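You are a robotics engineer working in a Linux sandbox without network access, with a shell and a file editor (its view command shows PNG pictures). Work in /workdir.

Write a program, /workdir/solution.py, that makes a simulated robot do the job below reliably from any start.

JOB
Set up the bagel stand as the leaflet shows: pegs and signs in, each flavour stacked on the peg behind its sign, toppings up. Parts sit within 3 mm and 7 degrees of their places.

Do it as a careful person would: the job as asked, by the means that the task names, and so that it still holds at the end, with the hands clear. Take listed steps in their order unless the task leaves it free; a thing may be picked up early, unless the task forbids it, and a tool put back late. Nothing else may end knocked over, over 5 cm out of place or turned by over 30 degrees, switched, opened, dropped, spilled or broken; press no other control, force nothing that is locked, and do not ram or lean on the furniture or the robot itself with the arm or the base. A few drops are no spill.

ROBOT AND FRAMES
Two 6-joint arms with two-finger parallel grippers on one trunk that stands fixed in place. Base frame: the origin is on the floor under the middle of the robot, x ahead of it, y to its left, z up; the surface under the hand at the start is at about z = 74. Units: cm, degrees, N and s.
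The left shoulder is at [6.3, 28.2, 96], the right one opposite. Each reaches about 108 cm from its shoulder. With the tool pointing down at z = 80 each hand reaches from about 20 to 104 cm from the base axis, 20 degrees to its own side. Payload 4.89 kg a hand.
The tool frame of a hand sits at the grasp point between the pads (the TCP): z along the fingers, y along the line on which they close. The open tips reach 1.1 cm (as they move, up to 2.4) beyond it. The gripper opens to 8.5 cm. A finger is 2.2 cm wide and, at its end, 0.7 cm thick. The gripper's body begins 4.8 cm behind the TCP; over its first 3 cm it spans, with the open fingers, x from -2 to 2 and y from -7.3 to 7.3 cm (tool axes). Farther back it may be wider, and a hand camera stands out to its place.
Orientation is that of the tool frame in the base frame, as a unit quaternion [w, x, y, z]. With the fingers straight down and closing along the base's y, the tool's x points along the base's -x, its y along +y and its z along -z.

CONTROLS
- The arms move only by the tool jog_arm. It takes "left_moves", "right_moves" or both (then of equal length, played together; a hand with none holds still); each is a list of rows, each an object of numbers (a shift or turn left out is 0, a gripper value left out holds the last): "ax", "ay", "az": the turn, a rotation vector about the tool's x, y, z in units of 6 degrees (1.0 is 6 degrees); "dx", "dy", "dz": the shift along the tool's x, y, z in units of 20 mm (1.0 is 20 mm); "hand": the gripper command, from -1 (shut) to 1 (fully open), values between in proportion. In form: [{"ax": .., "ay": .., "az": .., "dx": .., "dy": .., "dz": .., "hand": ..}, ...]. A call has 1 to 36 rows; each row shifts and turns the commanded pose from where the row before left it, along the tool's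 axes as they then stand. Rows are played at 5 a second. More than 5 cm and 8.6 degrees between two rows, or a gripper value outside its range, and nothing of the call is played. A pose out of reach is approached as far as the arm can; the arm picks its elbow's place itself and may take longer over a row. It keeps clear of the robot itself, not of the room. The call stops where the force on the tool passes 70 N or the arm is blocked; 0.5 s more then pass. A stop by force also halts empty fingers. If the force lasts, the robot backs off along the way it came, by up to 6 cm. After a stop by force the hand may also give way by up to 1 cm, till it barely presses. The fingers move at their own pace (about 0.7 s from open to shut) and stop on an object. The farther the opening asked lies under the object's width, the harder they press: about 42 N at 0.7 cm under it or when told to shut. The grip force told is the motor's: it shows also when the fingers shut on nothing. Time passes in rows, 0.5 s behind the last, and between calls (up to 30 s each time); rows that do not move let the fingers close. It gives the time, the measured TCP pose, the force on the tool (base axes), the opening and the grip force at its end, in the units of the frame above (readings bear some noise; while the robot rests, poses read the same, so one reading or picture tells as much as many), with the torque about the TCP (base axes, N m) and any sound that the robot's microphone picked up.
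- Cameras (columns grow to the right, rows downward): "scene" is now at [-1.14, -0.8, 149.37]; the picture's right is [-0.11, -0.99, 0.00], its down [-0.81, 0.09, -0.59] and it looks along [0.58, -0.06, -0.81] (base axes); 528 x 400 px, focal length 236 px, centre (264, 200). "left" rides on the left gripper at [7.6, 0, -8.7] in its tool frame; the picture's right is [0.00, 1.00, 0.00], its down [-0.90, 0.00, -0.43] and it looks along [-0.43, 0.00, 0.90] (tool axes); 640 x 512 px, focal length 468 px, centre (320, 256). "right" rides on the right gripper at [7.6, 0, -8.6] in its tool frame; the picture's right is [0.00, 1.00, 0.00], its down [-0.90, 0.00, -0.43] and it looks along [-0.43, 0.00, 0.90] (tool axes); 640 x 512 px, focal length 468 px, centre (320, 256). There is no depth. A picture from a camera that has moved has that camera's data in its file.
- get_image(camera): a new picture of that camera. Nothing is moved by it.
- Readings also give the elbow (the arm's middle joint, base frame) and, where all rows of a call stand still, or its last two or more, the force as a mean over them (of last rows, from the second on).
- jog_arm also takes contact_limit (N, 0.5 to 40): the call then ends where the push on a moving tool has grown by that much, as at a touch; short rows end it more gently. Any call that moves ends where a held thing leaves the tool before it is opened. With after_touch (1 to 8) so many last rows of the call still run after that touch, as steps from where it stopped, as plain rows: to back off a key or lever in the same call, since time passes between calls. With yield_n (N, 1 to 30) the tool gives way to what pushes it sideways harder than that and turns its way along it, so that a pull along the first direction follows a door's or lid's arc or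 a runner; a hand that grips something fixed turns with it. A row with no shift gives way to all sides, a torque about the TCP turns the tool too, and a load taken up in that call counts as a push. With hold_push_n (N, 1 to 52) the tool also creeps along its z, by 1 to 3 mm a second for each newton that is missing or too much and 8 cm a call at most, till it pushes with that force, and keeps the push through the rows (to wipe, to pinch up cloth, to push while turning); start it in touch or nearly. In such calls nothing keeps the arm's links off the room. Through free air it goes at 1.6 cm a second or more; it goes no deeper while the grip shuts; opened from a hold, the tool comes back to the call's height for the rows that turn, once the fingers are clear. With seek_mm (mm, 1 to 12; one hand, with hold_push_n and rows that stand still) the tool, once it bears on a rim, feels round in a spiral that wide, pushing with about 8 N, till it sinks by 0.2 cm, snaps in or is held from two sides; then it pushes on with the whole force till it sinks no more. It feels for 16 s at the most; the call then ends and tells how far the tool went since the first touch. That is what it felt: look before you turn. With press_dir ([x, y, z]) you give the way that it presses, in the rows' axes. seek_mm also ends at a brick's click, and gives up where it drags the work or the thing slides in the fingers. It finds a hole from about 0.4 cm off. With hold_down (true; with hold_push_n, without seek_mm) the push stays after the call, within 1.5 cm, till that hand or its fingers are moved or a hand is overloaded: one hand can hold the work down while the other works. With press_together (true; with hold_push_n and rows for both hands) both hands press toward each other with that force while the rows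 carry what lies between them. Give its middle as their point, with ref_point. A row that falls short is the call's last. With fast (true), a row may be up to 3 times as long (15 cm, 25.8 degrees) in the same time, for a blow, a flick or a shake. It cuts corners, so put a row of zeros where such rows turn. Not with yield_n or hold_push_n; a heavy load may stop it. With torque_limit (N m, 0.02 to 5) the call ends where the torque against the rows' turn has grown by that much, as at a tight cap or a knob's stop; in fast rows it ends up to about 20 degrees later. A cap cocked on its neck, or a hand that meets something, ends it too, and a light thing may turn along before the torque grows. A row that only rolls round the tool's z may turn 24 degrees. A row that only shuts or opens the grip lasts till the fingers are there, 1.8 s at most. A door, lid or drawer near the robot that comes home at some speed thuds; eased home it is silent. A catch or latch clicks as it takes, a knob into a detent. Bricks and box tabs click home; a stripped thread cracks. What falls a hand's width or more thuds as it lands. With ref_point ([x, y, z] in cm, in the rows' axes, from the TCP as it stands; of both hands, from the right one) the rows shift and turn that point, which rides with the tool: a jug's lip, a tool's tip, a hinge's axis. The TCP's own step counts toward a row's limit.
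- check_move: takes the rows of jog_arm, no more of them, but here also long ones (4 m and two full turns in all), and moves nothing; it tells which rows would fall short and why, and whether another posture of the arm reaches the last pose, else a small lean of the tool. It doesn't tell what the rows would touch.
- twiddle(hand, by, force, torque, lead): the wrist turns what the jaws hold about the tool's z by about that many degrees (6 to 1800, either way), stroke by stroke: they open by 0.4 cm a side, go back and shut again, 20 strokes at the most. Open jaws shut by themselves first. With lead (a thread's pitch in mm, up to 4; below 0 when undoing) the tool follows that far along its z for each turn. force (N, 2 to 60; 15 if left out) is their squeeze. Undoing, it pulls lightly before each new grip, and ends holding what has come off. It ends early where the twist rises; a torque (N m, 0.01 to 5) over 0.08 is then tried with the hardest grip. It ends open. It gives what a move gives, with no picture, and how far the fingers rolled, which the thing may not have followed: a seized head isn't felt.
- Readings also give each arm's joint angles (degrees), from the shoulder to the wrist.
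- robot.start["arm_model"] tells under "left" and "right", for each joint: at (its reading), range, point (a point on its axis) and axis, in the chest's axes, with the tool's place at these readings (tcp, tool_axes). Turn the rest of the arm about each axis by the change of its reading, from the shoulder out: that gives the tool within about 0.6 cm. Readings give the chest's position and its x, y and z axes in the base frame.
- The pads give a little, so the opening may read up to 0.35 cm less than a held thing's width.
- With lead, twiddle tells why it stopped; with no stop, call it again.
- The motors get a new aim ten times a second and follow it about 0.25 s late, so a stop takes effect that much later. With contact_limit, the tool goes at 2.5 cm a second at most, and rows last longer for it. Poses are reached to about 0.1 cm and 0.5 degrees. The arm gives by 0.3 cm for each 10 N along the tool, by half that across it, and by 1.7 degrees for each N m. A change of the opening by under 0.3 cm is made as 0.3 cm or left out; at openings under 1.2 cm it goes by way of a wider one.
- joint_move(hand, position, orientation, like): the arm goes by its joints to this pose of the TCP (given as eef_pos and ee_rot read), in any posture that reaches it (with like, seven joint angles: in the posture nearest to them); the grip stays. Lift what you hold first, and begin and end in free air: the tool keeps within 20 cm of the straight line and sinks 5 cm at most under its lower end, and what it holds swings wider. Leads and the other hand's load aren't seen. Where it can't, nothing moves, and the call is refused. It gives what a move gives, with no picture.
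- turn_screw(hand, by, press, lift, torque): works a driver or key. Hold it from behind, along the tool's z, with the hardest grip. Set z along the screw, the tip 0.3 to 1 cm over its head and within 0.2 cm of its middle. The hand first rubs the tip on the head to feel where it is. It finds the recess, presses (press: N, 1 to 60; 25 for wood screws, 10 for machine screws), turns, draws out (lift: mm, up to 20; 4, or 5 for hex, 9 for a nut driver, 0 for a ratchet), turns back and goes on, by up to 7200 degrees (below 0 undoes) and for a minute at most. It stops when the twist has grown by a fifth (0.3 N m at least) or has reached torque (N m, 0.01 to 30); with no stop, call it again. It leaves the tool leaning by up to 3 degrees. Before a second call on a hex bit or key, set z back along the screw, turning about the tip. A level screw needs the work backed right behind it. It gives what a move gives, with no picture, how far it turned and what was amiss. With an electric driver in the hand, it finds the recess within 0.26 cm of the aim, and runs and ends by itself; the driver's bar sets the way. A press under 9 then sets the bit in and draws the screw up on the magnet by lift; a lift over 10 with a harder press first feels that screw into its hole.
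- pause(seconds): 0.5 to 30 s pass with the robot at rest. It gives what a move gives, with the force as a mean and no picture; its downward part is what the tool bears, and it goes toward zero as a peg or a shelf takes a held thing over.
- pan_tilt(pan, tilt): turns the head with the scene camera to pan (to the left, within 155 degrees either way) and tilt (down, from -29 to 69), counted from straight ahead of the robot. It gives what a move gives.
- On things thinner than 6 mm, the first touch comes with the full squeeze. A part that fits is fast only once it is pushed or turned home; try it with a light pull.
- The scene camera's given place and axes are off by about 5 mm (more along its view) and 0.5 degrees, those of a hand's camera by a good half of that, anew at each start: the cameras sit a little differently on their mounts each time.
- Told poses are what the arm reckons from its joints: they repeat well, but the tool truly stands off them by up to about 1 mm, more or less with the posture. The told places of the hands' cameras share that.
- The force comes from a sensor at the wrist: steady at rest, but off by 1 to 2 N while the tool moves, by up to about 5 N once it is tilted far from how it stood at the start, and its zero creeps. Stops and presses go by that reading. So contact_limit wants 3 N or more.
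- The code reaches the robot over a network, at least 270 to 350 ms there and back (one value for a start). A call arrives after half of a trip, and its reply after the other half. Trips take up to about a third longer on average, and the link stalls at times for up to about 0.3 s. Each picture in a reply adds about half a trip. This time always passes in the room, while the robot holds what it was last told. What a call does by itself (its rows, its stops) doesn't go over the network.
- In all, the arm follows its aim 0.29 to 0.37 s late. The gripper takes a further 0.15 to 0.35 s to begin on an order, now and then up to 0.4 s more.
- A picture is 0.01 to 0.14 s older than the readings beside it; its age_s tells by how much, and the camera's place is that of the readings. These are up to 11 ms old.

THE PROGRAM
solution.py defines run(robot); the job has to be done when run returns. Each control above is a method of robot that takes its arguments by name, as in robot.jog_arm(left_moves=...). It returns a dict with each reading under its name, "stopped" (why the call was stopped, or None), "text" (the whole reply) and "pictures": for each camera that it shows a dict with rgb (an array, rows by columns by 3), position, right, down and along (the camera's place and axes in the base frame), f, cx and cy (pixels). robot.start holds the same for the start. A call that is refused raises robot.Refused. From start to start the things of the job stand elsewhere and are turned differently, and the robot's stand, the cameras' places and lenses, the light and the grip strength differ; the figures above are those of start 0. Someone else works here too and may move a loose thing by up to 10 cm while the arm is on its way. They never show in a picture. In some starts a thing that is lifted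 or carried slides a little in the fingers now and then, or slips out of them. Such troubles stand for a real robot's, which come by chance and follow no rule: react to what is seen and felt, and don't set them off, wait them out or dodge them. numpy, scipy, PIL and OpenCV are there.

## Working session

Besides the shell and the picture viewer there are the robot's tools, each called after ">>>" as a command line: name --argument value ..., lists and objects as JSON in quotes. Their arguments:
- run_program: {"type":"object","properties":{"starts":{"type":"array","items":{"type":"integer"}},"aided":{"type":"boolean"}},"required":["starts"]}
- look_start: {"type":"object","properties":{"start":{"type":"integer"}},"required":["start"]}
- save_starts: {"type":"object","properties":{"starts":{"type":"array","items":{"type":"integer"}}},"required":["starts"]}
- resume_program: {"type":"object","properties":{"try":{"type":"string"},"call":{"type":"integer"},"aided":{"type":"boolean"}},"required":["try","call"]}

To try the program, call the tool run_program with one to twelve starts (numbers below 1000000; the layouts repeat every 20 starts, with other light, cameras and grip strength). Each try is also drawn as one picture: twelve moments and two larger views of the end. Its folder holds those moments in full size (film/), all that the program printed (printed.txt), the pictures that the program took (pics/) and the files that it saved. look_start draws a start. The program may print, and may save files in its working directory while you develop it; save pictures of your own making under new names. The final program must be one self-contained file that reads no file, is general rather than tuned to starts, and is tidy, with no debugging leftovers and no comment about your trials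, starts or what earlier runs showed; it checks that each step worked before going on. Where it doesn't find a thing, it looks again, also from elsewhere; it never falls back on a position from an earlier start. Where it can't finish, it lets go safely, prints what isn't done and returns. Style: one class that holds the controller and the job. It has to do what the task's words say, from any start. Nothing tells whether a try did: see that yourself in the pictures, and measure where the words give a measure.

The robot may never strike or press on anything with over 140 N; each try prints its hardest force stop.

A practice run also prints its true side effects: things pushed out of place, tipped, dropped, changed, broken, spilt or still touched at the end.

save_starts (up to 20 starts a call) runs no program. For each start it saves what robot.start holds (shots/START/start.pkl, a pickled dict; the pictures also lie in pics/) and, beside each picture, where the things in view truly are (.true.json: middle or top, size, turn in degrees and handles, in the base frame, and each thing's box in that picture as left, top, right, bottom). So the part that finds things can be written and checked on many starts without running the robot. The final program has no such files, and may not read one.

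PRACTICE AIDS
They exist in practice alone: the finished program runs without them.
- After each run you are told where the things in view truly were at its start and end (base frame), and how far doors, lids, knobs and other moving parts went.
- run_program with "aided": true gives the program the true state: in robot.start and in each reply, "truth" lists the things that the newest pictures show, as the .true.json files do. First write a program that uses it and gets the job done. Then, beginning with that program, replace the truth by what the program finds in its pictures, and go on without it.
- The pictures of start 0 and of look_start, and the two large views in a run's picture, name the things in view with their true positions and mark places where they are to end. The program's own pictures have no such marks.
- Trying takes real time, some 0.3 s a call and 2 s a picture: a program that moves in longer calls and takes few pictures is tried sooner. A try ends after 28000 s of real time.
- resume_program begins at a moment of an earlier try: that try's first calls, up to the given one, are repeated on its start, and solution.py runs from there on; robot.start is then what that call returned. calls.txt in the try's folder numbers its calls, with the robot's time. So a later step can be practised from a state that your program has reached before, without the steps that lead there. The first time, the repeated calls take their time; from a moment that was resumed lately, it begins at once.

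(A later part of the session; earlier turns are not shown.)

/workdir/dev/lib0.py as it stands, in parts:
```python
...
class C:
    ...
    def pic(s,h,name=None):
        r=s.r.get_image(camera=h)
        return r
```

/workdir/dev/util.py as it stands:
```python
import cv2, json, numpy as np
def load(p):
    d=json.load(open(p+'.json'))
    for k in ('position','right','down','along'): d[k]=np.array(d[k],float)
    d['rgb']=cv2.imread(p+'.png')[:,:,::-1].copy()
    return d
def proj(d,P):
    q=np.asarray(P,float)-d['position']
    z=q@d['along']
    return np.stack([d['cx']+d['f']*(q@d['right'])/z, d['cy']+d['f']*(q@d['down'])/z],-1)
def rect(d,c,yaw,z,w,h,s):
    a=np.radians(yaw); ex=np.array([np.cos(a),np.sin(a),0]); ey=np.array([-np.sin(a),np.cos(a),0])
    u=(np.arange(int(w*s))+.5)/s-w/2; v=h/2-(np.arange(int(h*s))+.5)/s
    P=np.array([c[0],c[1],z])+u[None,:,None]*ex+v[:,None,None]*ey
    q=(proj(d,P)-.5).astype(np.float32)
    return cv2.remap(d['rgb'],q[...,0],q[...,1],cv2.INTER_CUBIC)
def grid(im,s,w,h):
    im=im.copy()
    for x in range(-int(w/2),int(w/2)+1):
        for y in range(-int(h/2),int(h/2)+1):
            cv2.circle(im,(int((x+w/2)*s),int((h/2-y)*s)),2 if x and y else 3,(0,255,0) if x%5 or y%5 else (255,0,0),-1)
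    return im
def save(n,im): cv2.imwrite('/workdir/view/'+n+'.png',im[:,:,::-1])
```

>>> run_program --starts '[0,2,3]' --aided true

```text
start 0: the program ran to its end; ended at 135 s after 88 calls; force stops 0; side effects: none; picture: runs/004_start0/film.png
truly, at the start (base frame, cm): marble stand base middle [48.8, -6.0, 75.3], turned -84.0 degrees; short peg middle [65.7, -4.5, 79.2], turned -86.0 degrees; flax sign middle [62.0, -13.8, 76.9], turned -86.0 degrees; flax bagel middle [55.9, 19.8, 75.4], turned -86.0 degrees; flax bagel middle [42.3, 26.7, 75.4], turned -16.0 degrees; flax bagel middle [64.8, -27.9, 75.4], turned 62.0 degrees; long peg middle [66.4, -13.5, 80.2], turned -86.0 degrees; sesame sign middle [60.7, 4.2, 76.9], turned -86.0 degrees; sesame bagel middle [38.5, 18.5, 75.4], turned -61.0 degrees; sesame bagel middle [50.9, 27.4, 75.4], turned 9.0 degrees; sesame bagel middle [56.3, -29.9, 75.4], turned 87.0 degrees; sesame bagel middle [53.6, -38.4, 75.4], turned 157.0 degrees; short peg middle [65.1, 4.5, 79.2], turned -86.0 degrees; beetroot sign middle [61.4, -4.8, 76.9], turned -86.0 degrees; beetroot bagel middle [47.2, 19.2, 75.4], turned -36.0 degrees; beetroot bagel middle [47.7, -31.6, 75.4], turned 42.0 degrees
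truly, at the end (base frame, cm): marble stand base middle [48.8, -6.0, 75.3], turned -84.0 degrees; short peg middle [65.7, -4.5, 79.2], turned -86.0 degrees; flax sign middle [62.0, -13.8, 76.9], turned -86.0 degrees; flax bagel middle [55.9, 19.8, 75.4], turned -86.0 degrees; flax bagel middle [42.3, 26.7, 75.4], turned -16.0 degrees; flax bagel middle [64.8, -27.9, 75.4], turned 62.0 degrees; long peg middle [66.4, -13.5, 80.2], turned -86.0 degrees; sesame sign middle [60.7, 4.2, 76.9], turned -86.0 degrees; sesame bagel middle [38.5, 18.5, 75.4], turned -61.0 degrees; sesame bagel middle [50.9, 27.4, 75.4], turned 9.0 degrees; sesame bagel middle [56.3, -29.9, 75.4], turned 89.0 degrees; sesame bagel middle [53.6, -38.4, 75.4], turned 157.0 degrees; short peg middle [65.1, 4.5, 79.2], turned -86.0 degrees; beetroot sign middle [61.4, -4.8, 76.9], turned -86.0 degrees; beetroot bagel middle [47.2, 19.2, 75.4], turned -36.0 degrees; beetroot bagel middle [47.7, -31.6, 75.4], turned 42.0 degrees
ght go [ 50. -25.  95.] err [-0.1  -0.03  0.05] [ 0.   -0.11 -0.34] None [] 95.8 [4.6, 1.3, 0.0, 118.2, 119.6, 90.0, 4.3]
right go [ 50. -25.  95.] err [ 0.02 -0.01 -0.01] [0.11 0.   0.23] None [] 97.0 [4.7, 1.5, 0.0, 118.0, 119.5, 90.1, 4.9]
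right go [ 50. -25.  95.] err [ 0.01 -0.01  0.  ] [0.11 0.   0.23] None [] 98.2 [4.7, 1.5, 0.0, 118.0, 119.5, 90.1, 4.9]
right go [ 50. -25.  95.] err [ 0.01 -0.01 -0.01] [ 0.11  0.   -0.34] None [] 99.4 [4.7, 1.5, 0.0, 118.0, 119.5, 90.1, 4.4]
[50.01, -25.01, 94.99] [0.0, -0.003, 1.0, -0.001]
[50.01, -25.01, 95.0] [0.0, -0.003, 1.0, -0.001]
[49.9, -24.99, 95.01] [0.0, -0.003, 1.0, -0.001]
[49.9, -24.99, 95.0] [0.0, -0.003, 1.0, -0.001]
[49.9, -24.99, 95.0] [0.0, -0.003, 1.0, -0.001]
[49.8, -24.98, 95.01] [0.0, -0.003, 1.0, -0.001]
[49.8, -24.98, 95.0] [0.0, -0.003, 1.0, -0.001]
[49.7, -24.97, 95.0] [0.0, -0.003, 1.0, -0.001]
right go [ 56.3 -29.9  83.4] err [ 0.02  0.06 -0.03] [-0.34  0.11  0.  ] None [] 111.0 [-1.6, 18.3, 0.0, 118.9, 137.1, 89.6, -1.6]
6.84
right go [ 56.3 -29.9  76.9] err [0.06 0.01 0.06] [0.   0.23 0.23] None [] 115.0 [-1.5, 26.3, 0.0, 120.8, 146.9, 90.0, -1.3]
6.2 6.21 0.0 [-0.6, 0.3, 0.5]
5.8 5.79 0.1 [-0.6, 0.1, 0.4]
5.5 5.52 0.1 [-0.7, 0.1, 0.5]
5.2 5.28 1.8 [-0.7, -0.2, 1.2]
4.9 5.07 7.7 [-0.7, 0.1, 0.5]
4.5 4.89 17.7 [-0.3, -0.3, 0.4]
right go [ 56.3 -29.9  78.4] err [-0.05  0.02  0.  ] [ 0.    0.23 -0.34] None [] 129.5 [-1.5, 24.3, 0.0, 120.6, 144.7, 90.0, -1.8]
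clock: 129.5
left_eef_pos: [49.86, 45.02, 110.15]
left_ee_rot: [0.001, 0.001, 1.0, 0.001]
left_ft_force: [-0.6, -0.1, 0.3]
left_torque: [-0.01, -0.07, -0.02]
left_grip_width: 8.52
left_finger_force: 0.1
left_joint angles: [-21.6, -9.7, 0.0, 104.9, 95.3, 90.1, -21.7]
left_elbow: [-0.4, 38.67, 137.89]
right_eef_pos: [56.25, -29.88, 78.4]
right_ee_rot: [-0.002, -0.003, 1.0, 0.0]
right_ft_force: [-0.2, 0.8, -0.2]
right_torque: [-0.1, -0.01, -0.01]
right_grip_width: 4.89
right_finger_force: 17.3
right_joint angles: [-1.5, 24.3, 0.0, 120.6, 144.7, 90.0, -1.8]
right_elbow: [23.5, -41.69, 134.71]
right joints allow a turn about the tool's z of: [170.0, -170.0]
chest position: [-0.01, -0.01, 96.01]
chest axes: [[1.0, 0.0, 0.0], [0.0, 1.0, 0.0], [0.0, 0.0, 1.0]]
head pan, tilt: [-6.1, 54.2]
right go [ 56.3 -29.9  76.9] err [0.06 0.01 0.05] [0.   0.23 0.23] None [] 131.3 [-1.5, 26.3, 0.0, 120.8, 146.9, 90.0, -1.3]
right go [ 56.3 -29.9  83.4] err [-0.08 -0.04  0.05] [ 0.   -0.11  0.23] None [] 134.8 [-1.5, 18.1, 0.0, 119.1, 137.3, 90.0, -1.4]

start 2: the program ran to its end; ended at 145 s after 88 calls; force stops 0; side effects: none; picture: runs/004_start2/film.png
truly, at the start (base frame, cm): marble stand base middle [50.1, -9.7, 75.3], turned -95.0 degrees; short peg middle [68.2, -12.6, 79.2], turned -96.0 degrees; flax sign middle [62.9, -21.1, 76.9], turned -96.0 degrees; flax bagel middle [62.6, 11.8, 75.4], turned -117.0 degrees; flax bagel middle [54.6, 24.8, 75.4], turned -47.0 degrees; flax bagel middle [58.0, -35.1, 75.4], turned 49.0 degrees; long peg middle [67.3, -21.5, 80.2], turned -96.0 degrees; sesame sign middle [64.7, -3.2, 76.9], turned -96.0 degrees; sesame bagel middle [47.1, 19.7, 75.4], turned -92.0 degrees; sesame bagel middle [62.4,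 20.9, 75.4], turned -22.0 degrees; sesame bagel middle [49.3, -35.0, 75.4], turned 74.0 degrees; sesame bagel middle [44.8, -42.7, 75.4], turned 144.0 degrees; short peg middle [69.1, -3.6, 79.2], turned -96.0 degrees; beetroot sign middle [63.8, -12.1, 76.9], turned -96.0 degrees; beetroot bagel middle [54.9, 15.8, 75.4], turned -67.0 degrees; beetroot bagel middle [40.6, -34.8, 75.4], turned 29.0 degrees
truly, at the end (base frame, cm): marble stand base middle [50.1, -9.7, 75.3], turned -95.0 degrees; short peg middle [68.2, -12.6, 79.2], turned -96.0 degrees; flax sign middle [62.9, -21.1, 76.9], turned -96.0 degrees; flax bagel middle [62.6, 11.8, 75.4], turned -117.0 degrees; flax bagel middle [54.6, 24.8, 75.4], turned -47.0 degrees; flax bagel middle [58.0, -35.1, 75.4], turned 49.0 degrees; long peg middle [67.3, -21.5, 80.2], turned -96.0 degrees; sesame sign middle [64.7, -3.2, 76.9], turned -96.0 degrees; sesame bagel middle [47.1, 19.7, 75.4], turned -92.0 degrees; sesame bagel middle [62.4, 20.9, 75.4], turned -22.0 degrees; sesame bagel middle [49.3, -35.0, 75.4], turned 74.0 degrees; sesame bagel middle [44.8, -42.7, 75.4], turned 144.0 degrees; short peg middle [69.1, -3.6, 79.2], turned -96.0 degrees; beetroot sign middle [63.8, -12.1, 76.9], turned -96.0 degrees; beetroot bagel middle [54.9, 15.8, 75.4], turned -67.0 degrees; beetroot bagel middle [40.6, -34.8, 75.4], turned 29.0 degrees
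.5, 90.0, -21.4]
right go [ 50. -25.  95.] err [-0.03 -0.04 -0.15] [0.23 0.   0.11] None [] 104.7 [4.7, 1.6, 0.0, 118.1, 119.7, 90.2, 4.7]
right go [ 50. -25.  95.] err [0.06 0.04 0.08] [-0.23  0.    0.11] None [] 105.9 [4.6, 1.5, 0.0, 117.8, 119.3, 89.8, 4.6]
right go [ 50. -25.  95.] err [-0.04 -0.06  0.  ] [0.34 0.11 0.11] None [] 107.1 [4.7, 1.5, 0.0, 117.9, 119.3, 90.3, 4.8]
right go [ 50. -25.  95.] err [0.   0.05 0.01] [-0.23  0.    0.11] None [] 108.3 [4.6, 1.5, 0.0, 118.0, 119.4, 89.8, 4.6]
[50.0, -24.96, 95.01] [0.0, 0.001, 1.0, 0.002]
[50.0, -24.96, 95.01] [0.0, 0.001, 1.0, 0.002]
[50.0, -24.96, 95.01] [0.0, 0.001, 1.0, 0.002]
[50.0, -24.96, 95.01] [0.0, 0.001, 1.0, 0.002]
[49.9, -24.95, 95.0] [0.0, 0.001, 1.0, 0.002]
[49.9, -24.95, 95.0] [0.0, 0.001, 1.0, 0.002]
[49.9, -24.95, 95.0] [0.0, 0.001, 1.0, 0.002]
[49.78, -24.93, 95.02] [0.0, 0.001, 1.0, 0.002]
right go [ 49.3 -35.   83.4] err [ 0.01 -0.06  0.  ] [ 0.   -0.11 -0.46] None [] 119.7 [-8.7, 9.4, 0.0, 131.4, 140.8, 89.9, -9.2]
6.84
right go [ 49.3 -35.   76.9] err [ 0.05 -0.04 -0.08] [0.11 0.   0.  ] None [] 124.0 [-8.6, 19.6, 0.0, 133.8, 153.4, 90.1, -8.6]
6.2 6.2 0.1 [-0.3, -0.3, 0.3]
5.8 5.81 0.1 [-0.4, -0.5, 0.5]
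5.5 5.57 0.6 [-0.6, -0.4, 0.4]
5.2 5.37 5.0 [-0.1, -0.5, 1.4]
4.9 5.28 10.5 [-0.7, -0.6, 1.2]
4.5 4.99 15.1 [-0.9, -0.7, 3.4]
right go [ 49.3 -35.   78.4] err [-0.04 -0.03 -0.06] [0.   0.34 0.  ] None [] 138.2 [-8.6, 17.0, 0.0, 133.2, 149.9, 90.1, -8.6]
clock: 138.2
left_eef_pos: [50.09, 44.92, 110.11]
left_ee_rot: [0.002, -0.001, 1.0, 0.0]
left_ft_force: [-0.1, -0.3, 0.0]
left_torque: [0.04, -0.01, 0.02]
left_grip_width: 8.51
left_finger_force: 0.0
left_joint angles: [-21.5, -9.5, 0.0, 104.8, 95.5, 90.0, -21.4]
left_elbow: [-0.29, 38.8, 137.89]
right_eef_pos: [49.26, -35.03, 78.34]
right_ee_rot: [-0.003, 0.0, 1.0, 0.0]
right_ft_force: [-0.3, -0.3, -0.2]
right_torque: [0.07, -0.07, -0.03]
right_grip_width: 4.99
right_finger_force: 14.2
right_joint angles: [-8.6, 17.0, 0.0, 133.2, 149.9, 90.1, -8.6]
right_elbow: [18.4, -43.19, 136.59]
right joints allow a turn about the tool's z of: [180.0, -160.0]
chest position: [0.0, -0.01, 96.0]
chest axes: [[1.0, 0.0, 0.0], [0.0, 1.0, 0.0], [0.0, 0.0, 1.0]]
head pan, tilt: [-8.8, 53.4]
right go [ 49.3 -35.   76.9] err [0.02 0.07 0.04] [ 0.11 -0.11  0.  ] None [] 140.2 [-8.4, 19.3, 0.0, 133.8, 153.3, 90.1, -8.4]
right go [ 49.3 -35.   83.4] err [-0.02 -0.02 -0.01] [ 0.11 -0.23  0.  ] None [] 143.8 [-8.6, 9.3, 0.0, 131.5, 141.0, 90.1, -8.5]

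start 3: the program ran to its end; ended at 134 s after 88 calls; force stops 0; side effects: none; picture: runs/004_start3/film.png
truly, at the start (base frame, cm): marble stand base middle [51.0, -2.3, 75.3], turned -28.0 degrees; short peg middle [77.9, -9.0, 79.2], turned -111.0 degrees; flax sign middle [70.6, -15.9, 76.9], turned -111.0 degrees; flax bagel middle [78.9, 21.9, 75.4], turned -78.0 degrees; flax bagel middle [64.5, 26.9, 75.4], turned -8.0 degrees; flax bagel middle [72.5, -29.2, 75.4], turned 57.0 degrees; long peg middle [74.8, -17.4, 80.2], turned -111.0 degrees; sesame sign middle [77.0, 1.0, 76.9], turned -111.0 degrees; sesame bagel middle [61.9, 18.3, 75.4], turned -53.0 degrees; sesame bagel middle [73.0, 28.8, 75.4], turned 17.0 degrees; sesame bagel middle [63.9, -30.3, 75.4], turned 82.0 degrees; sesame bagel middle [60.5, -38.6, 75.4], turned 152.0 degrees; short peg middle [81.1, -0.6, 79.2], turned -111.0 degrees; beetroot sign middle [73.8, -7.5, 76.9], turned -111.0 degrees; beetroot bagel middle [70.4, 20.2, 75.4], turned -28.0 degrees; beetroot bagel middle [55.2, -31.3, 75.4], turned 37.0 degrees
truly, at the end (base frame, cm): marble stand base middle [51.0, -2.3, 75.3], turned -28.0 degrees; short peg middle [77.9, -9.0, 79.2], turned -111.0 degrees; flax sign middle [70.6, -15.9, 76.9], turned -111.0 degrees; flax bagel middle [78.9, 21.9, 75.4], turned -78.0 degrees; flax bagel middle [64.5, 26.9, 75.4], turned -8.0 degrees; flax bagel middle [72.5, -29.2, 75.4], turned 57.0 degrees; long peg middle [74.8, -17.4, 80.2], turned -111.0 degrees; sesame sign middle [77.0, 1.0, 76.9], turned -111.0 degrees; sesame bagel middle [61.9, 18.3, 75.4], turned -53.0 degrees; sesame bagel middle [73.0, 28.8, 75.4], turned 17.0 degrees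; sesame bagel middle [63.8, -30.2, 75.4], turned 82.0 degrees; sesame bagel middle [60.5, -38.6, 75.4], turned 152.0 degrees; short peg middle [81.1, -0.6, 79.2], turned -111.0 degrees; beetroot sign middle [73.8, -7.5, 76.9], turned -111.0 degrees; beetroot bagel middle [70.4, 20.2, 75.4], turned -28.0 degrees; beetroot bagel middle [55.2, -31.3, 75.4], turned 37.0 degrees
-0.06 -0.04 -0.05] [ 0.11 -0.11 -0.11] None [] 96.5 [4.6, 1.4, 0.0, 118.2, 119.7, 90.1, 4.5]
right go [ 50. -25.  95.] err [0.07 0.06 0.07] [-0.23  0.34 -0.11] None [] 97.7 [4.6, 1.6, 0.0, 117.6, 119.0, 89.8, 4.5]
right go [ 50. -25.  95.] err [-0.05 -0.03 -0.04] [-0.11 -0.23  0.34] None [] 98.8 [4.5, 1.3, 0.0, 118.3, 119.8, 89.9, 4.9]
right go [ 50. -25.  95.] err [-0.02  0.04  0.08] [ 0.34 -0.11 -0.11] None [] 99.9 [4.9, 1.4, 0.0, 117.9, 119.5, 90.4, 4.8]
[49.98, -24.98, 95.06] [0.001, -0.001, 1.0, -0.003]
[49.98, -24.98, 95.06] [0.001, -0.001, 1.0, -0.003]
[49.98, -24.98, 95.06] [0.001, -0.001, 1.0, -0.003]
[49.98, -24.98, 95.06] [0.001, -0.001, 1.0, -0.003]
[49.85, -24.97, 95.04] [0.001, -0.001, 1.0, -0.003]
[49.85, -24.97, 95.04] [0.001, -0.001, 1.0, -0.003]
[49.85, -24.97, 95.04] [0.001, -0.001, 1.0, -0.003]
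[49.75, -24.92, 95.04] [0.001, -0.001, 1.0, -0.003]
right go [ 63.9 -30.3  83.4] err [ 0.02 -0.03 -0.05] [-0.23  0.46 -0.11] None [] 111.0 [-1.8, 26.3, 0.0, 106.3, 132.1, 89.8, -1.9]
6.84
right go [ 63.9 -30.3  76.9] err [-0.04 -0.04 -0.03] [ 0.   -0.23 -0.11] None [] 115.1 [-1.7, 32.8, 0.0, 108.7, 141.7, 90.0, -1.9]
6.2 6.23 0.0 [0.0, 0.6, 0.6]
5.8 5.83 0.0 [-0.2, 0.2, 0.5]
5.5 5.51 0.0 [-0.1, 0.3, 0.5]
5.2 5.36 3.0 [0.0, 0.2, 1.2]
4.9 5.18 10.3 [-0.2, 0.2, 1.7]
4.5 5.11 18.0 [-1.1, 0.2, 3.3]
right go [ 63.9 -30.3  78.4] err [ 0.06 -0.05 -0.08] [ 0.   -0.23  0.34] None [] 128.3 [-1.7, 31.3, 0.0, 108.3, 139.8, 90.0, -1.3]
clock: 128.3
left_eef_pos: [50.08, 44.94, 110.07]
left_ee_rot: [0.0, 0.001, 1.0, 0.0]
left_ft_force: [-0.3, -0.3, 1.5]
left_torque: [0.02, -0.01, -0.02]
left_grip_width: 8.53
left_finger_force: 0.0
left_joint angles: [-21.5, -9.4, 0.0, 104.8, 95.4, 90.0, -21.6]
left_elbow: [-0.2, 38.82, 137.9]
right_eef_pos: [63.96, -30.35, 78.32]
right_ee_rot: [0.002, 0.003, 1.0, 0.0]
right_ft_force: [0.1, 0.1, -0.1]
right_torque: [-0.01, 0.03, 0.0]
right_grip_width: 5.08
right_finger_force: 18.0
right_joint angles: [-1.7, 31.3, 0.0, 108.3, 139.8, 90.0, -1.3]
right_elbow: [28.11, -41.99, 132.28]
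right joints allow a turn about the tool's z of: [170.0, -170.0]
chest position: [-0.0, -0.01, 96.01]
chest axes: [[1.0, 0.0, 0.0], [0.0, 1.0, 0.0], [0.0, 0.0, 1.0]]
head pan, tilt: [-8.5, 52.1]
right go [ 63.9 -30.3  76.9] err [-0.06  0.09  0.04] [ 0.   -0.23 -0.11] None [] 130.2 [-1.6, 32.7, 0.0, 108.7, 141.6, 90.0, -1.7]
right go [ 63.9 -30.3  83.4] err [-0.06 -0.04  0.04] [ 0.   -0.23 -0.11] None [] 133.7 [-1.7, 26.0, 0.0, 106.8, 132.9, 90.0, -1.8]
```

```bash
cd /workdir; ls runs/004_start0 runs/004_start0/pics | tail -30 | tr '\n' ' '; python3 - <<'E'
import cv2,glob,numpy as np
rows=[]
for s in (0,2):
    fs=sorted(glob.glob(f'runs/004_start{s}/pics/*right.png'))[-5:]
    rows.append(np.hstack([cv2.rotate(cv2.imread(f),cv2.ROTATE_180)[:400,60:580] for f in (fs[0],fs[3],fs[4])]))
cv2.imwrite('view/g.png',np.vstack(rows))
E
```

```text
049_left.json 049_left.png 052_left.json 052_left.png 054_left.json 054_left.png 057_left.json 057_left.png 059_left.json 059_left.png 062_left.json 062_left.png 064_left.json 064_left.png 067_left.json 067_left.png 069_left.json 069_left.png 072_left.json 072_left.png 090_right.json 090_right.png 093_right.json 093_right.png 102_right.json 102_right.png 104_right.json 104_right.png 109_right.json 109_right.png 
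```

View /workdir/view/g.png

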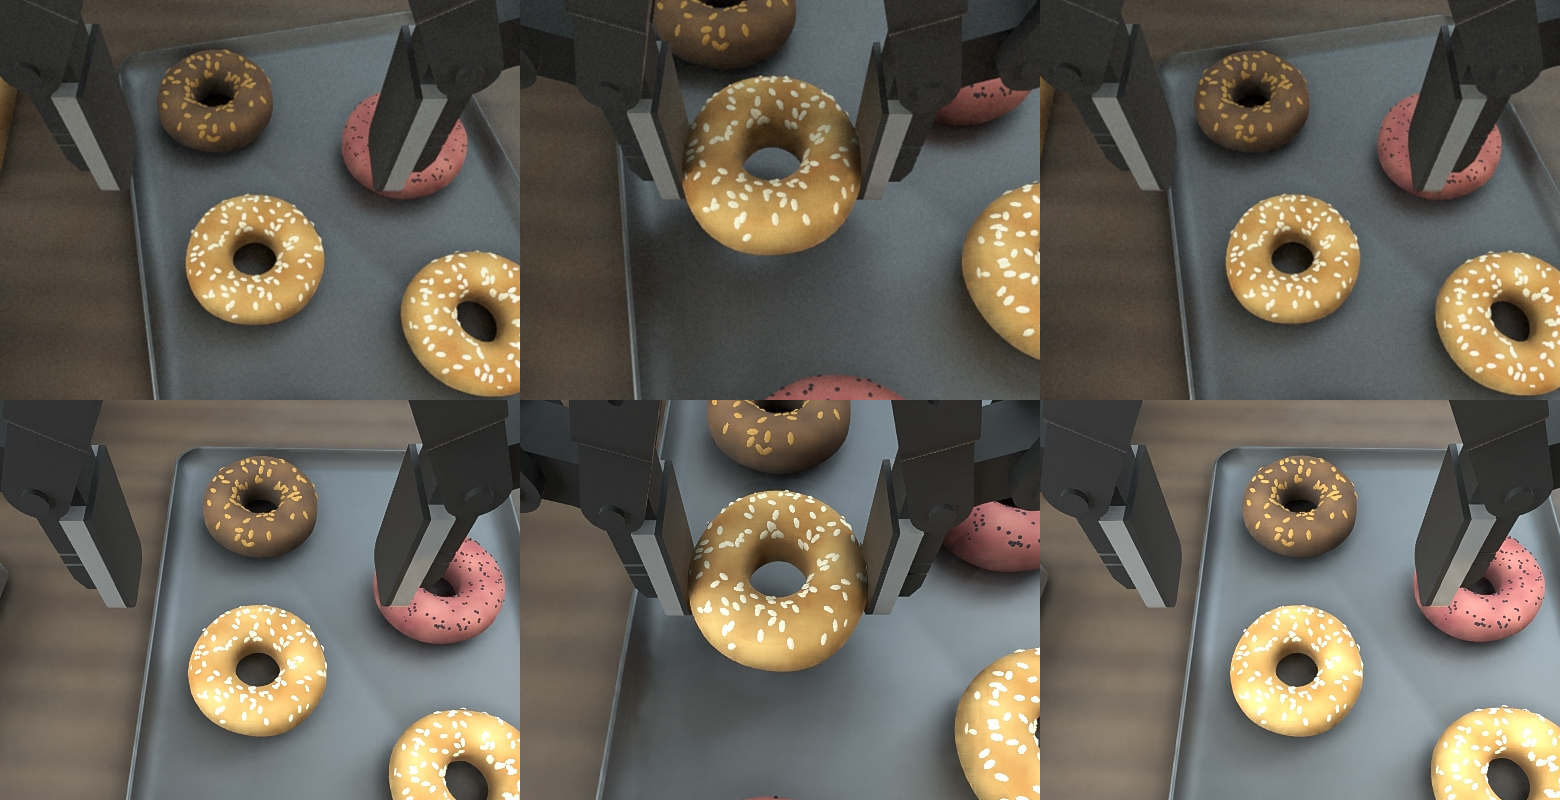

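```bash
cd /workdir/dev; cat > cal1.py <<'E'
import pickle,sys,numpy as np,cv2
from scipy.optimize import least_squares
from scipy.spatial.transform import Rotation as Rot
from scipy.ndimage import map_coordinates, gaussian_filter1d
from util import save
def model(g):
    sp,hy,rr,sy,sl,sw=g
    P=[];N=[];K=[]
    for i in (-1,0,1):
        for a in np.arange(0,360,15):
            n=np.array([np.cos(np.radians(a)),np.sin(np.radians(a)),0]); P.append(np.array([i*sp,hy,0])+rr*n);N.append(n);K.append(0)
        for t in np.linspace(-.42,.42,10):
            for s in(-1,1): P.append([i*sp+t*sl,sy+s*sw/2,0]);N.append([0,s,0]);K.append(1)
        for t in (-.1,0,.1):
            for s in(-1,1): P.append([i*sp+s*sl/2,sy+t,0]);N.append([s,0,0]);K.append(1)
    return np.array(P),np.array(N,float),np.array(K)
def project(pic,cal,P):
    Rc=np.stack([pic['right'],pic['down'],pic['along']],1)
    q=(P-pic['position'])@Rc-cal[:3]
    q=q@Rot.from_rotvec(cal[3:6],degrees=True).as_matrix()
    x=q[:,:2]/q[:,2:]
    r2=(x**2).sum(1,keepdims=True)
    x=x*(1+cal[6]+cal[7]*r2+cal[8]*r2**2)
    return x*pic['f']+[pic['cx']-.5,pic['cy']-.5]
def world(b,P):
    R=Rot.from_euler('z',b[3],degrees=True).as_matrix(); return P@R.T+b[:3]
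def measure(pic,uv,n,rng,K):
    s=np.arange(-rng,rng+.01,.25)
    q=uv[:,None]+n[:,None]*s[None,:,None]
    im=pic['rgb'][...,2].astype(np.float32)
    pr=map_coordinates(im,[q[...,1],q[...,0]],order=1,mode='nearest')
    g=gaussian_filter1d(pr,3,axis=1,order=1)
    k=np.clip(g.argmax(1),1,len(s)-2); i=np.arange(len(k))
    a,b,c=g[i,k-1],g[i,k],g[i,k+1]
    d=s[k]+.25*np.clip(.5*(a-c)/(a-2*b+c-1e-9),-1,1)
    ok=(b>1.2)&(uv[:,0]>8)&(uv[:,0]<632)&(uv[:,1]>8)&(uv[:,1]<504)&~((uv[:,1]>325)&(abs(uv[:,0]-320)>140))
    return uv+n*d[:,None],ok
for st in (0,2,3):
  things,log=pickle.load(open(f'../runs/004_start{st}/cal.pkl','rb'))
  b=[t for t in things if 'base' in t['name']][0]
  for h in ('right','left'):
    V=[l for l in log if l['h']==h]
    x=np.r_[np.zeros(9),b['centre'][0],b['centre'][1],76.6,b['yaw'],8.8,2.4,.95,-4.0,5.8,.5]
    x[6]=-.02
    for rng in (10,8,6,4,3,3):
        P,N,K=model(x[13:]); M=[]
        for l in V:
            uv=project(l['pic'],x[:9],world(x[9:13],P)); T=np.cross([0,0,1],N)
            t=project(l['pic'],x[:9],world(x[9:13],P+.01*T))-uv; o=project(l['pic'],x[:9],world(x[9:13],P+.01*N))-uv
            n=np.stack([t[:,1],-t[:,0]],1); n/=np.linalg.norm(n,axis=1,keepdims=True); n*=np.sign((n*o).sum(1))[:,None]
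            m,ok=measure(l['pic'],uv,n,rng,K); M.append((m,n,ok))
        def res(x,split=False):
            P,_,_=model(x[13:]); W=world(x[9:13],P)
            r=[((project(l['pic'],x[:9],W)-m)*n).sum(1)[ok] for l,(m,n,ok) in zip(V,M)]
            return r if split else np.r_[np.concatenate(r),x[8]*(1e4 if len(sys.argv)<2 else 1)]
        x=least_squares(res,x,loss='soft_l1',f_scale=.4,x_scale='jac').x
    print(st,h,'cal',x[:9].round(3),'base',x[9:13].round(2),b['centre'],b['yaw'],'geo',x[13:].round(3))
    print('   ',[round(float(np.median(abs(r))),2) for r in res(x,True)])
E
python3 cal1.py
```

```text
0 right cal [-0.192 -0.143 -0.763  0.044 -0.137 -0.34  -0.002  0.006  0.   ] base [963.6   96.57  76.63 -83.6 ] [48.8, -6.0, 75.3] -84.0 geo [ 8.79500e+00 -9.18449e+02  9.39000e-01 -9.24836e+02  5.71700e+00
  4.61000e-01]
    [0.18, 0.16, 0.12, 0.21, 0.18, 0.24, 0.27, 0.47, 0.31, 0.21, 0.43, 0.5, 0.11, 0.16]
0 left cal [-0.195 -0.031  0.058  0.116 -0.177 -0.073 -0.001  0.004  0.   ] base [1211.4   122.88   76.49  -83.67] [48.8, -6.0, 75.3] -84.0 geo [ 8.791000e+00 -1.167613e+03  9.430000e-01 -1.173996e+03  5.721000e+00
  4.600000e-01]
    [0.19, 0.23, 0.12, 0.26, 0.48, 0.15, 0.18, 0.16, 0.3, 0.16, 0.28, 0.22, 0.11, 0.12]
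2 right cal [-0.049  0.242 -0.806 -0.013  0.059  0.116  0.002  0.001  0.   ] base [2052.43 -168.77   76.63  -94.54] [50.1, -9.7, 75.3] -95.0 geo [ 8.792000e+00 -2.006665e+03  9.500000e-01 -2.013046e+03  5.742000e+00
  4.820000e-01]
    [0.14, 0.22, 0.13, 0.27, 0.14, 0.26, 0.2, 0.36, 0.3, 0.23, 0.15, 0.32, 0.2, 0.21]
2 left cal [ 0.152  0.042 -0.336 -0.111 -0.307 -0.323 -0.001  0.002  0.   ] base [1324.74 -110.7    76.43  -94.53] [50.1, -9.7, 75.3] -95.0 geo [ 8.806000e+00 -1.276562e+03  9.490000e-01 -1.282954e+03  5.746000e+00
  4.750000e-01]
    [0.28, 0.18, 0.25, 0.31, 0.17, 0.17, 0.15, 0.24, 0.28, 0.13, 0.24, 0.26, 0.2, 0.16]
3 right cal [ 0.458  0.015  0.275 -0.112 -0.005 -0.071 -0.002 -0.001  0.   ] base [ -621.91 -1255.86    76.73   -28.23] [51.0, -2.3, 75.3] -28.0 geo [8.795000e+00 1.424793e+03 9.200000e-01 1.418417e+03 5.692000e+00
 4.120000e-01]
    [0.35, 0.17, 0.27, 0.38, 0.51, 0.52, 0.26, 0.32, 0.33, 0.27, 0.32, 0.5, 0.2, 0.5]
3 left cal [ 0.237 -0.031 -0.08   0.245  0.092  0.036 -0.     0.003  0.   ] base [-355.24 -759.25   76.5   -28.23] [51.0, -2.3, 75.3] -28.0 geo [8.79600e+00 8.61047e+02 9.31000e-01 8.54672e+02 5.70000e+00 4.15000e-01]
    [0.3, 0.15, 0.11, 0.18, 0.23, 0.29, 0.2, 0.27, 0.41, 0.24, 0.43, 0.28, 0.18, 0.44]
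```

```bash
cd /workdir; cat > dev/lib1.py <<'E'
import numpy as np, pickle, time
from scipy.spatial.transform import Rotation as Rot
np.set_printoptions(suppress=True,linewidth=200)
DOWN=np.array([[-1.,0,0],[0,1,0],[0,0,-1]])
def rz(d): return Rot.from_euler('z',d,degrees=True).as_matrix()
def ry(d): return Rot.from_euler('y',d,degrees=True).as_matrix()
def rx(d): return Rot.from_euler('x',d,degrees=True).as_matrix()
def q2m(q): return Rot.from_quat([q[1],q[2],q[3],q[0]]).as_matrix()
class C:
    def __init__(s,robot):
        s.r=robot; s.last=robot.start; s.n=0
        s.aim={h:s.pose(h) for h in('left','right')}; s.log=[]
    def pose(s,h): return np.array(s.last[h+'_eef_pos'],float), q2m(s.last[h+'_ee_rot'])
    def go(s,h,p,R=None,step=4.0,w=None,quiet=False,**kw):
        p=np.array(p,float); p0,R0=s.aim[h]
        if R is None: R=R0
        rv=Rot.from_matrix(R0.T@R).as_rotvec(degrees=True)
        n=int(max(1,np.ceil(np.linalg.norm(p-p0)/step),np.ceil(np.linalg.norm(rv)/8)))
        rows=[];Rc=R0
        for i in range(n):
            d=Rc.T@((p-p0)/n)/2; a=rv/n/6
            row=dict(dx=d[0],dy=d[1],dz=d[2],ax=a[0],ay=a[1],az=a[2])
            row={k:float(v) for k,v in row.items()}
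            if w is not None: row['hand']=w/8.5*2-1
            rows.append(row); Rc=Rc@Rot.from_rotvec(rv/n,degrees=True).as_matrix()
        s.last=s.r.jog_arm(**{h+'_moves':rows},**kw)
        p1,R1=s.pose(h)
        s.aim[h]=(p,R) if s.last['stopped'] is None else (p1,R1)
        if not quiet: print(h,'go',p.round(2),'err',(p1-p).round(2),Rot.from_matrix(R.T@R1).as_rotvec(degrees=True).round(2),s.last['stopped'],s.last['clock'],'F',s.last[h+'_ft_force'],'w',s.last[h+'_grip_width'],s.last[h+'_finger_force'],[ (k,v) for k,v in s.last.items() if 'sound' in k or 'hear' in k])
        return s.last
    def grip(s,h,w,n=1):
        s.last=s.r.jog_arm(**{h+'_moves':[dict(hand=w/8.5*2-1)]*n})
        print(h,'grip',w,s.last[h+'_grip_width'],s.last[h+'_finger_force'],s.last[h+'_ft_force'],s.last['clock'])
    def pic(s,h,tag=''):
        r=s.r.get_image(camera=h)
        s.log.append(dict(h=h,tag=tag,last={k:v for k,v in s.last.items() if k!='pictures'},pic=r['pictures'][h],truth=r.get('truth')))
        return r
    def dump(s): pickle.dump(s.log,open('log.pkl','wb'))
E
cat dev/lib1.py > solution.py; cat >> solution.py <<'E'
def run(robot):
    c=C(robot)
    things=robot.start['truth']
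    b=[t for t in things if 'base' in t['name']][0]
    B=np.array(b['centre']); B[2]=76.6; RB=rz(b['yaw'])
    c.go('left',[50,45,110],DOWN)
    h='right'
    rng=np.random.default_rng(0)
    p=np.array([50,-20,100.])
    c.go(h,p,DOWN)
    for size in (0.07,0.12,0.2,0.4,1,3,10):
        print('size',size)
        for i in range(5):
            d=rng.normal(size=3); d*=size/np.linalg.norm(d)
            if size>5: d[2]=0
            if size>=1 and d@(p-[50,-20,100])>0: d=-d
            p=p+d; c.go(h,p)
    def show(r,name):
        print([(t['name'],t['centre'],t['yaw'],t['tilt']) for t in r['truth'] if name in t['name']])
    pegs=sorted([t for t in things if 'peg' in t['name']],key=lambda t:-t['centre'][1])
    for t,i in zip(pegs,(-1,1,0)):
        L=t['size'][2]; G=np.array(t['centre']); top=G+[0,0,L/2]
        R=rz(t['yaw']+90)@DOWN
        c.go(h,[top[0],top[1],98],R,w=4)
        c.go(h,top+[0,0,5],R); c.pic(h,'pegpre')
        c.go(h,top+[0,0,-2],R,step=1); c.pic(h,'pegat')
        c.grip(h,0); c.pic(h,'peggrip')
        c.go(h,top+[0,0,1],step=.5); c.go(h,top+[0,0,11]); show(c.pic(h,'pegheld'),'peg')
        H=B+RB@np.array([i*8.8,2.4,0])
        c.go(h,H+[0,0,L-2+11]); c.go(h,H+[0,0,L-2+1]); show(c.pic(h,'peghover'),'peg')
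        c.go(h,H+[0,0,L-2-2.6],step=.25,contact_limit=8); print(c.last['text']); show(c.pic(h,'pegin'),'peg')
        c.go(h,c.aim[h][0]-[0,0,1.0],step=.15,contact_limit=20); show(c.pic(h,'pegin'),'peg')
        c.grip(h,4); c.go(h,H+[0,0,L+5]); show(c.pic(h,'pegdone'),'peg')
    c.dump()
E
```

```text
(no output)
```

>>> run_program --starts '[0]' --aided true

```text
start 0: the program ran to its end; ended at 129 s after 97 calls; force stops 0; side effects: none; picture: runs/005_start0/film.png
truly, at the start (base frame, cm): marble stand base middle [48.8, -6.0, 75.3], turned -84.0 degrees; short peg middle [65.7, -4.5, 79.2], turned -86.0 degrees; flax sign middle [62.0, -13.8, 76.9], turned -86.0 degrees; flax bagel middle [55.9, 19.8, 75.4], turned -86.0 degrees; flax bagel middle [42.3, 26.7, 75.4], turned -16.0 degrees; flax bagel middle [64.8, -27.9, 75.4], turned 62.0 degrees; long peg middle [66.4, -13.5, 80.2], turned -86.0 degrees; sesame sign middle [60.7, 4.2, 76.9], turned -86.0 degrees; sesame bagel middle [38.5, 18.5, 75.4], turned -61.0 degrees; sesame bagel middle [50.9, 27.4, 75.4], turned 9.0 degrees; sesame bagel middle [56.3, -29.9, 75.4], turned 87.0 degrees; sesame bagel middle [53.6, -38.4, 75.4], turned 157.0 degrees; short peg middle [65.1, 4.5, 79.2], turned -86.0 degrees; beetroot sign middle [61.4, -4.8, 76.9], turned -86.0 degrees; beetroot bagel middle [47.2, 19.2, 75.4], turned -36.0 degrees; beetroot bagel middle [47.7, -31.6, 75.4], turned 42.0 degrees
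truly, at the end (base frame, cm): marble stand base middle [48.8, -6.0, 75.3], turned -84.0 degrees; short peg middle [47.4, -13.3, 77.2], turned -100.0 degrees; flax sign middle [62.0, -13.8, 76.9], turned -86.0 degrees; flax bagel middle [55.9, 19.8, 75.4], turned -86.0 degrees; flax bagel middle [42.3, 26.7, 75.4], turned -16.0 degrees; flax bagel middle [64.8, -27.9, 75.4], turned 62.0 degrees; long peg middle [45.4, -6.2, 77.2], turned -86.0 degrees; sesame sign middle [60.7, 4.2, 76.9], turned -86.0 degrees; sesame bagel middle [38.5, 18.5, 75.4], turned -61.0 degrees; sesame bagel middle [50.9, 27.4, 75.4], turned 9.0 degrees; sesame bagel middle [56.3, -29.9, 75.4], turned 87.0 degrees; sesame bagel middle [53.6, -38.4, 75.4], turned 157.0 degrees; short peg middle [45.4, 3.6, 77.2], turned -96.0 degrees; beetroot sign middle [61.4, -4.8, 76.9], turned -86.0 degrees; beetroot bagel middle [47.2, 19.2, 75.4], turned -36.0 degrees; beetroot bagel middle [47.7, -31.6, 75.4], turned 42.0 degrees
4, -13.6, 93.1], -86.0, 0), ('short peg', [45.4, 3.6, 77.2], -96.0, 90)]
right go [51.19 -5.75 96.8 ] err [-0.08 -0.08 -0.04] [ 0.    0.   -0.01] None 117.0 F [-1.0, 0.5, 0.1] w 1.2 41.4 []
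right go [51.19 -5.75 86.8 ] err [-0.07  0.04  0.03] [ 0.   -0.11 -0.01] None 118.5 F [-0.5, 0.3, 0.4] w 1.2 42.3 []
[('short peg', [47.4, -13.3, 77.2], -100.0, 90), ('long peg', [51.1, -5.8, 83.2], -86.0, 0), ('short peg', [45.4, 3.6, 77.2], -96.0, 90)]
right go [51.19 -5.75 83.2 ] err [-0.03  0.02  2.61] [ 0.    0.   -0.01] stopped in row 7 (right hand): the force on the tool changed by as much as was asked; the commanded pose now lies on the row's line, as far along as the tool got 121.4 F [-0.5, 0.6, 0.6] w 1.2 41.8 []
clock: 121.4
left_eef_pos: [50.04, 44.95, 110.0]
left_ee_rot: [0.0, -0.001, 1.0, 0.0]
left_ft_force: [0.1, 0.1, 0.1]
left_torque: [-0.03, 0.02, 0.0]
left_grip_width: 8.52
left_finger_force: 0.1
left_joint angles: [-21.5, -9.5, 0.0, 104.9, 95.5, 90.0, -21.4]
left_elbow: [-0.2, 38.79, 137.9]
right_eef_pos: [51.16, -5.73, 85.81]
right_ee_rot: [0.0, -0.035, 0.999, 0.0]
right_ft_force: [-0.5, 0.6, 0.6]
right_torque: [-0.1, -0.08, 0.01]
right_grip_width: 1.2
right_finger_force: 41.8
right_joint angles: [25.4, 22.6, 0.0, 107.4, 130.0, 90.0, 21.5]
right_elbow: [20.48, -34.41, 135.21]
right joints allow a turn about the tool's z of: [150.0, -190.0]
chest position: [-0.01, -0.01, 96.01]
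chest axes: [[1.0, 0.0, 0.0], [0.0, 1.0, 0.0], [0.0, 0.0, 1.0]]
head pan, tilt: [-6.1, 54.2]
stopped in row 7 (right hand): the force on the tool changed by as much as was asked; the commanded pose now lies on the row's line, as far along as the tool got
[('short peg', [47.4, -13.3, 77.2], -100.0, 90), ('long peg', [51.2, -5.8, 82.2], -86.0, 0), ('short peg', [45.4, 3.6, 77.2], -96.0, 90)]
right go [51.16 -5.73 84.81] err [0.07 0.03 1.02] [ 0.   -0.11 -0.  ] stopped in row 7 (right hand): the force on the tool changed by as much as was asked; the commanded pose now lies on the row's line, as far along as the tool got 124.3 F [-0.7, 0.8, 1.8] w 1.2 41.5 []
[('short peg', [47.4, -13.3, 77.2], -100.0, 90), ('long peg', [51.2, -5.8, 82.2], -86.0, 0), ('short peg', [45.4, 3.6, 77.2], -96.0, 90)]
right grip 4 4.05 0.1 [-0.8, 0.5, 0.8] 126.6
right go [51.19 -5.75 92.8 ] err [-0.05 -0.05 -0.03] [0. 0. 0.] None 128.0 F [-0.7, 0.4, -0.6] w 4.05 0.1 []
[('short peg', [47.4, -13.3, 77.2], -100.0, 90), ('long peg', [45.4, -6.2, 77.2], -86.0, 90), ('short peg', [45.4, 3.6, 77.2], -96.0, 90)]
```

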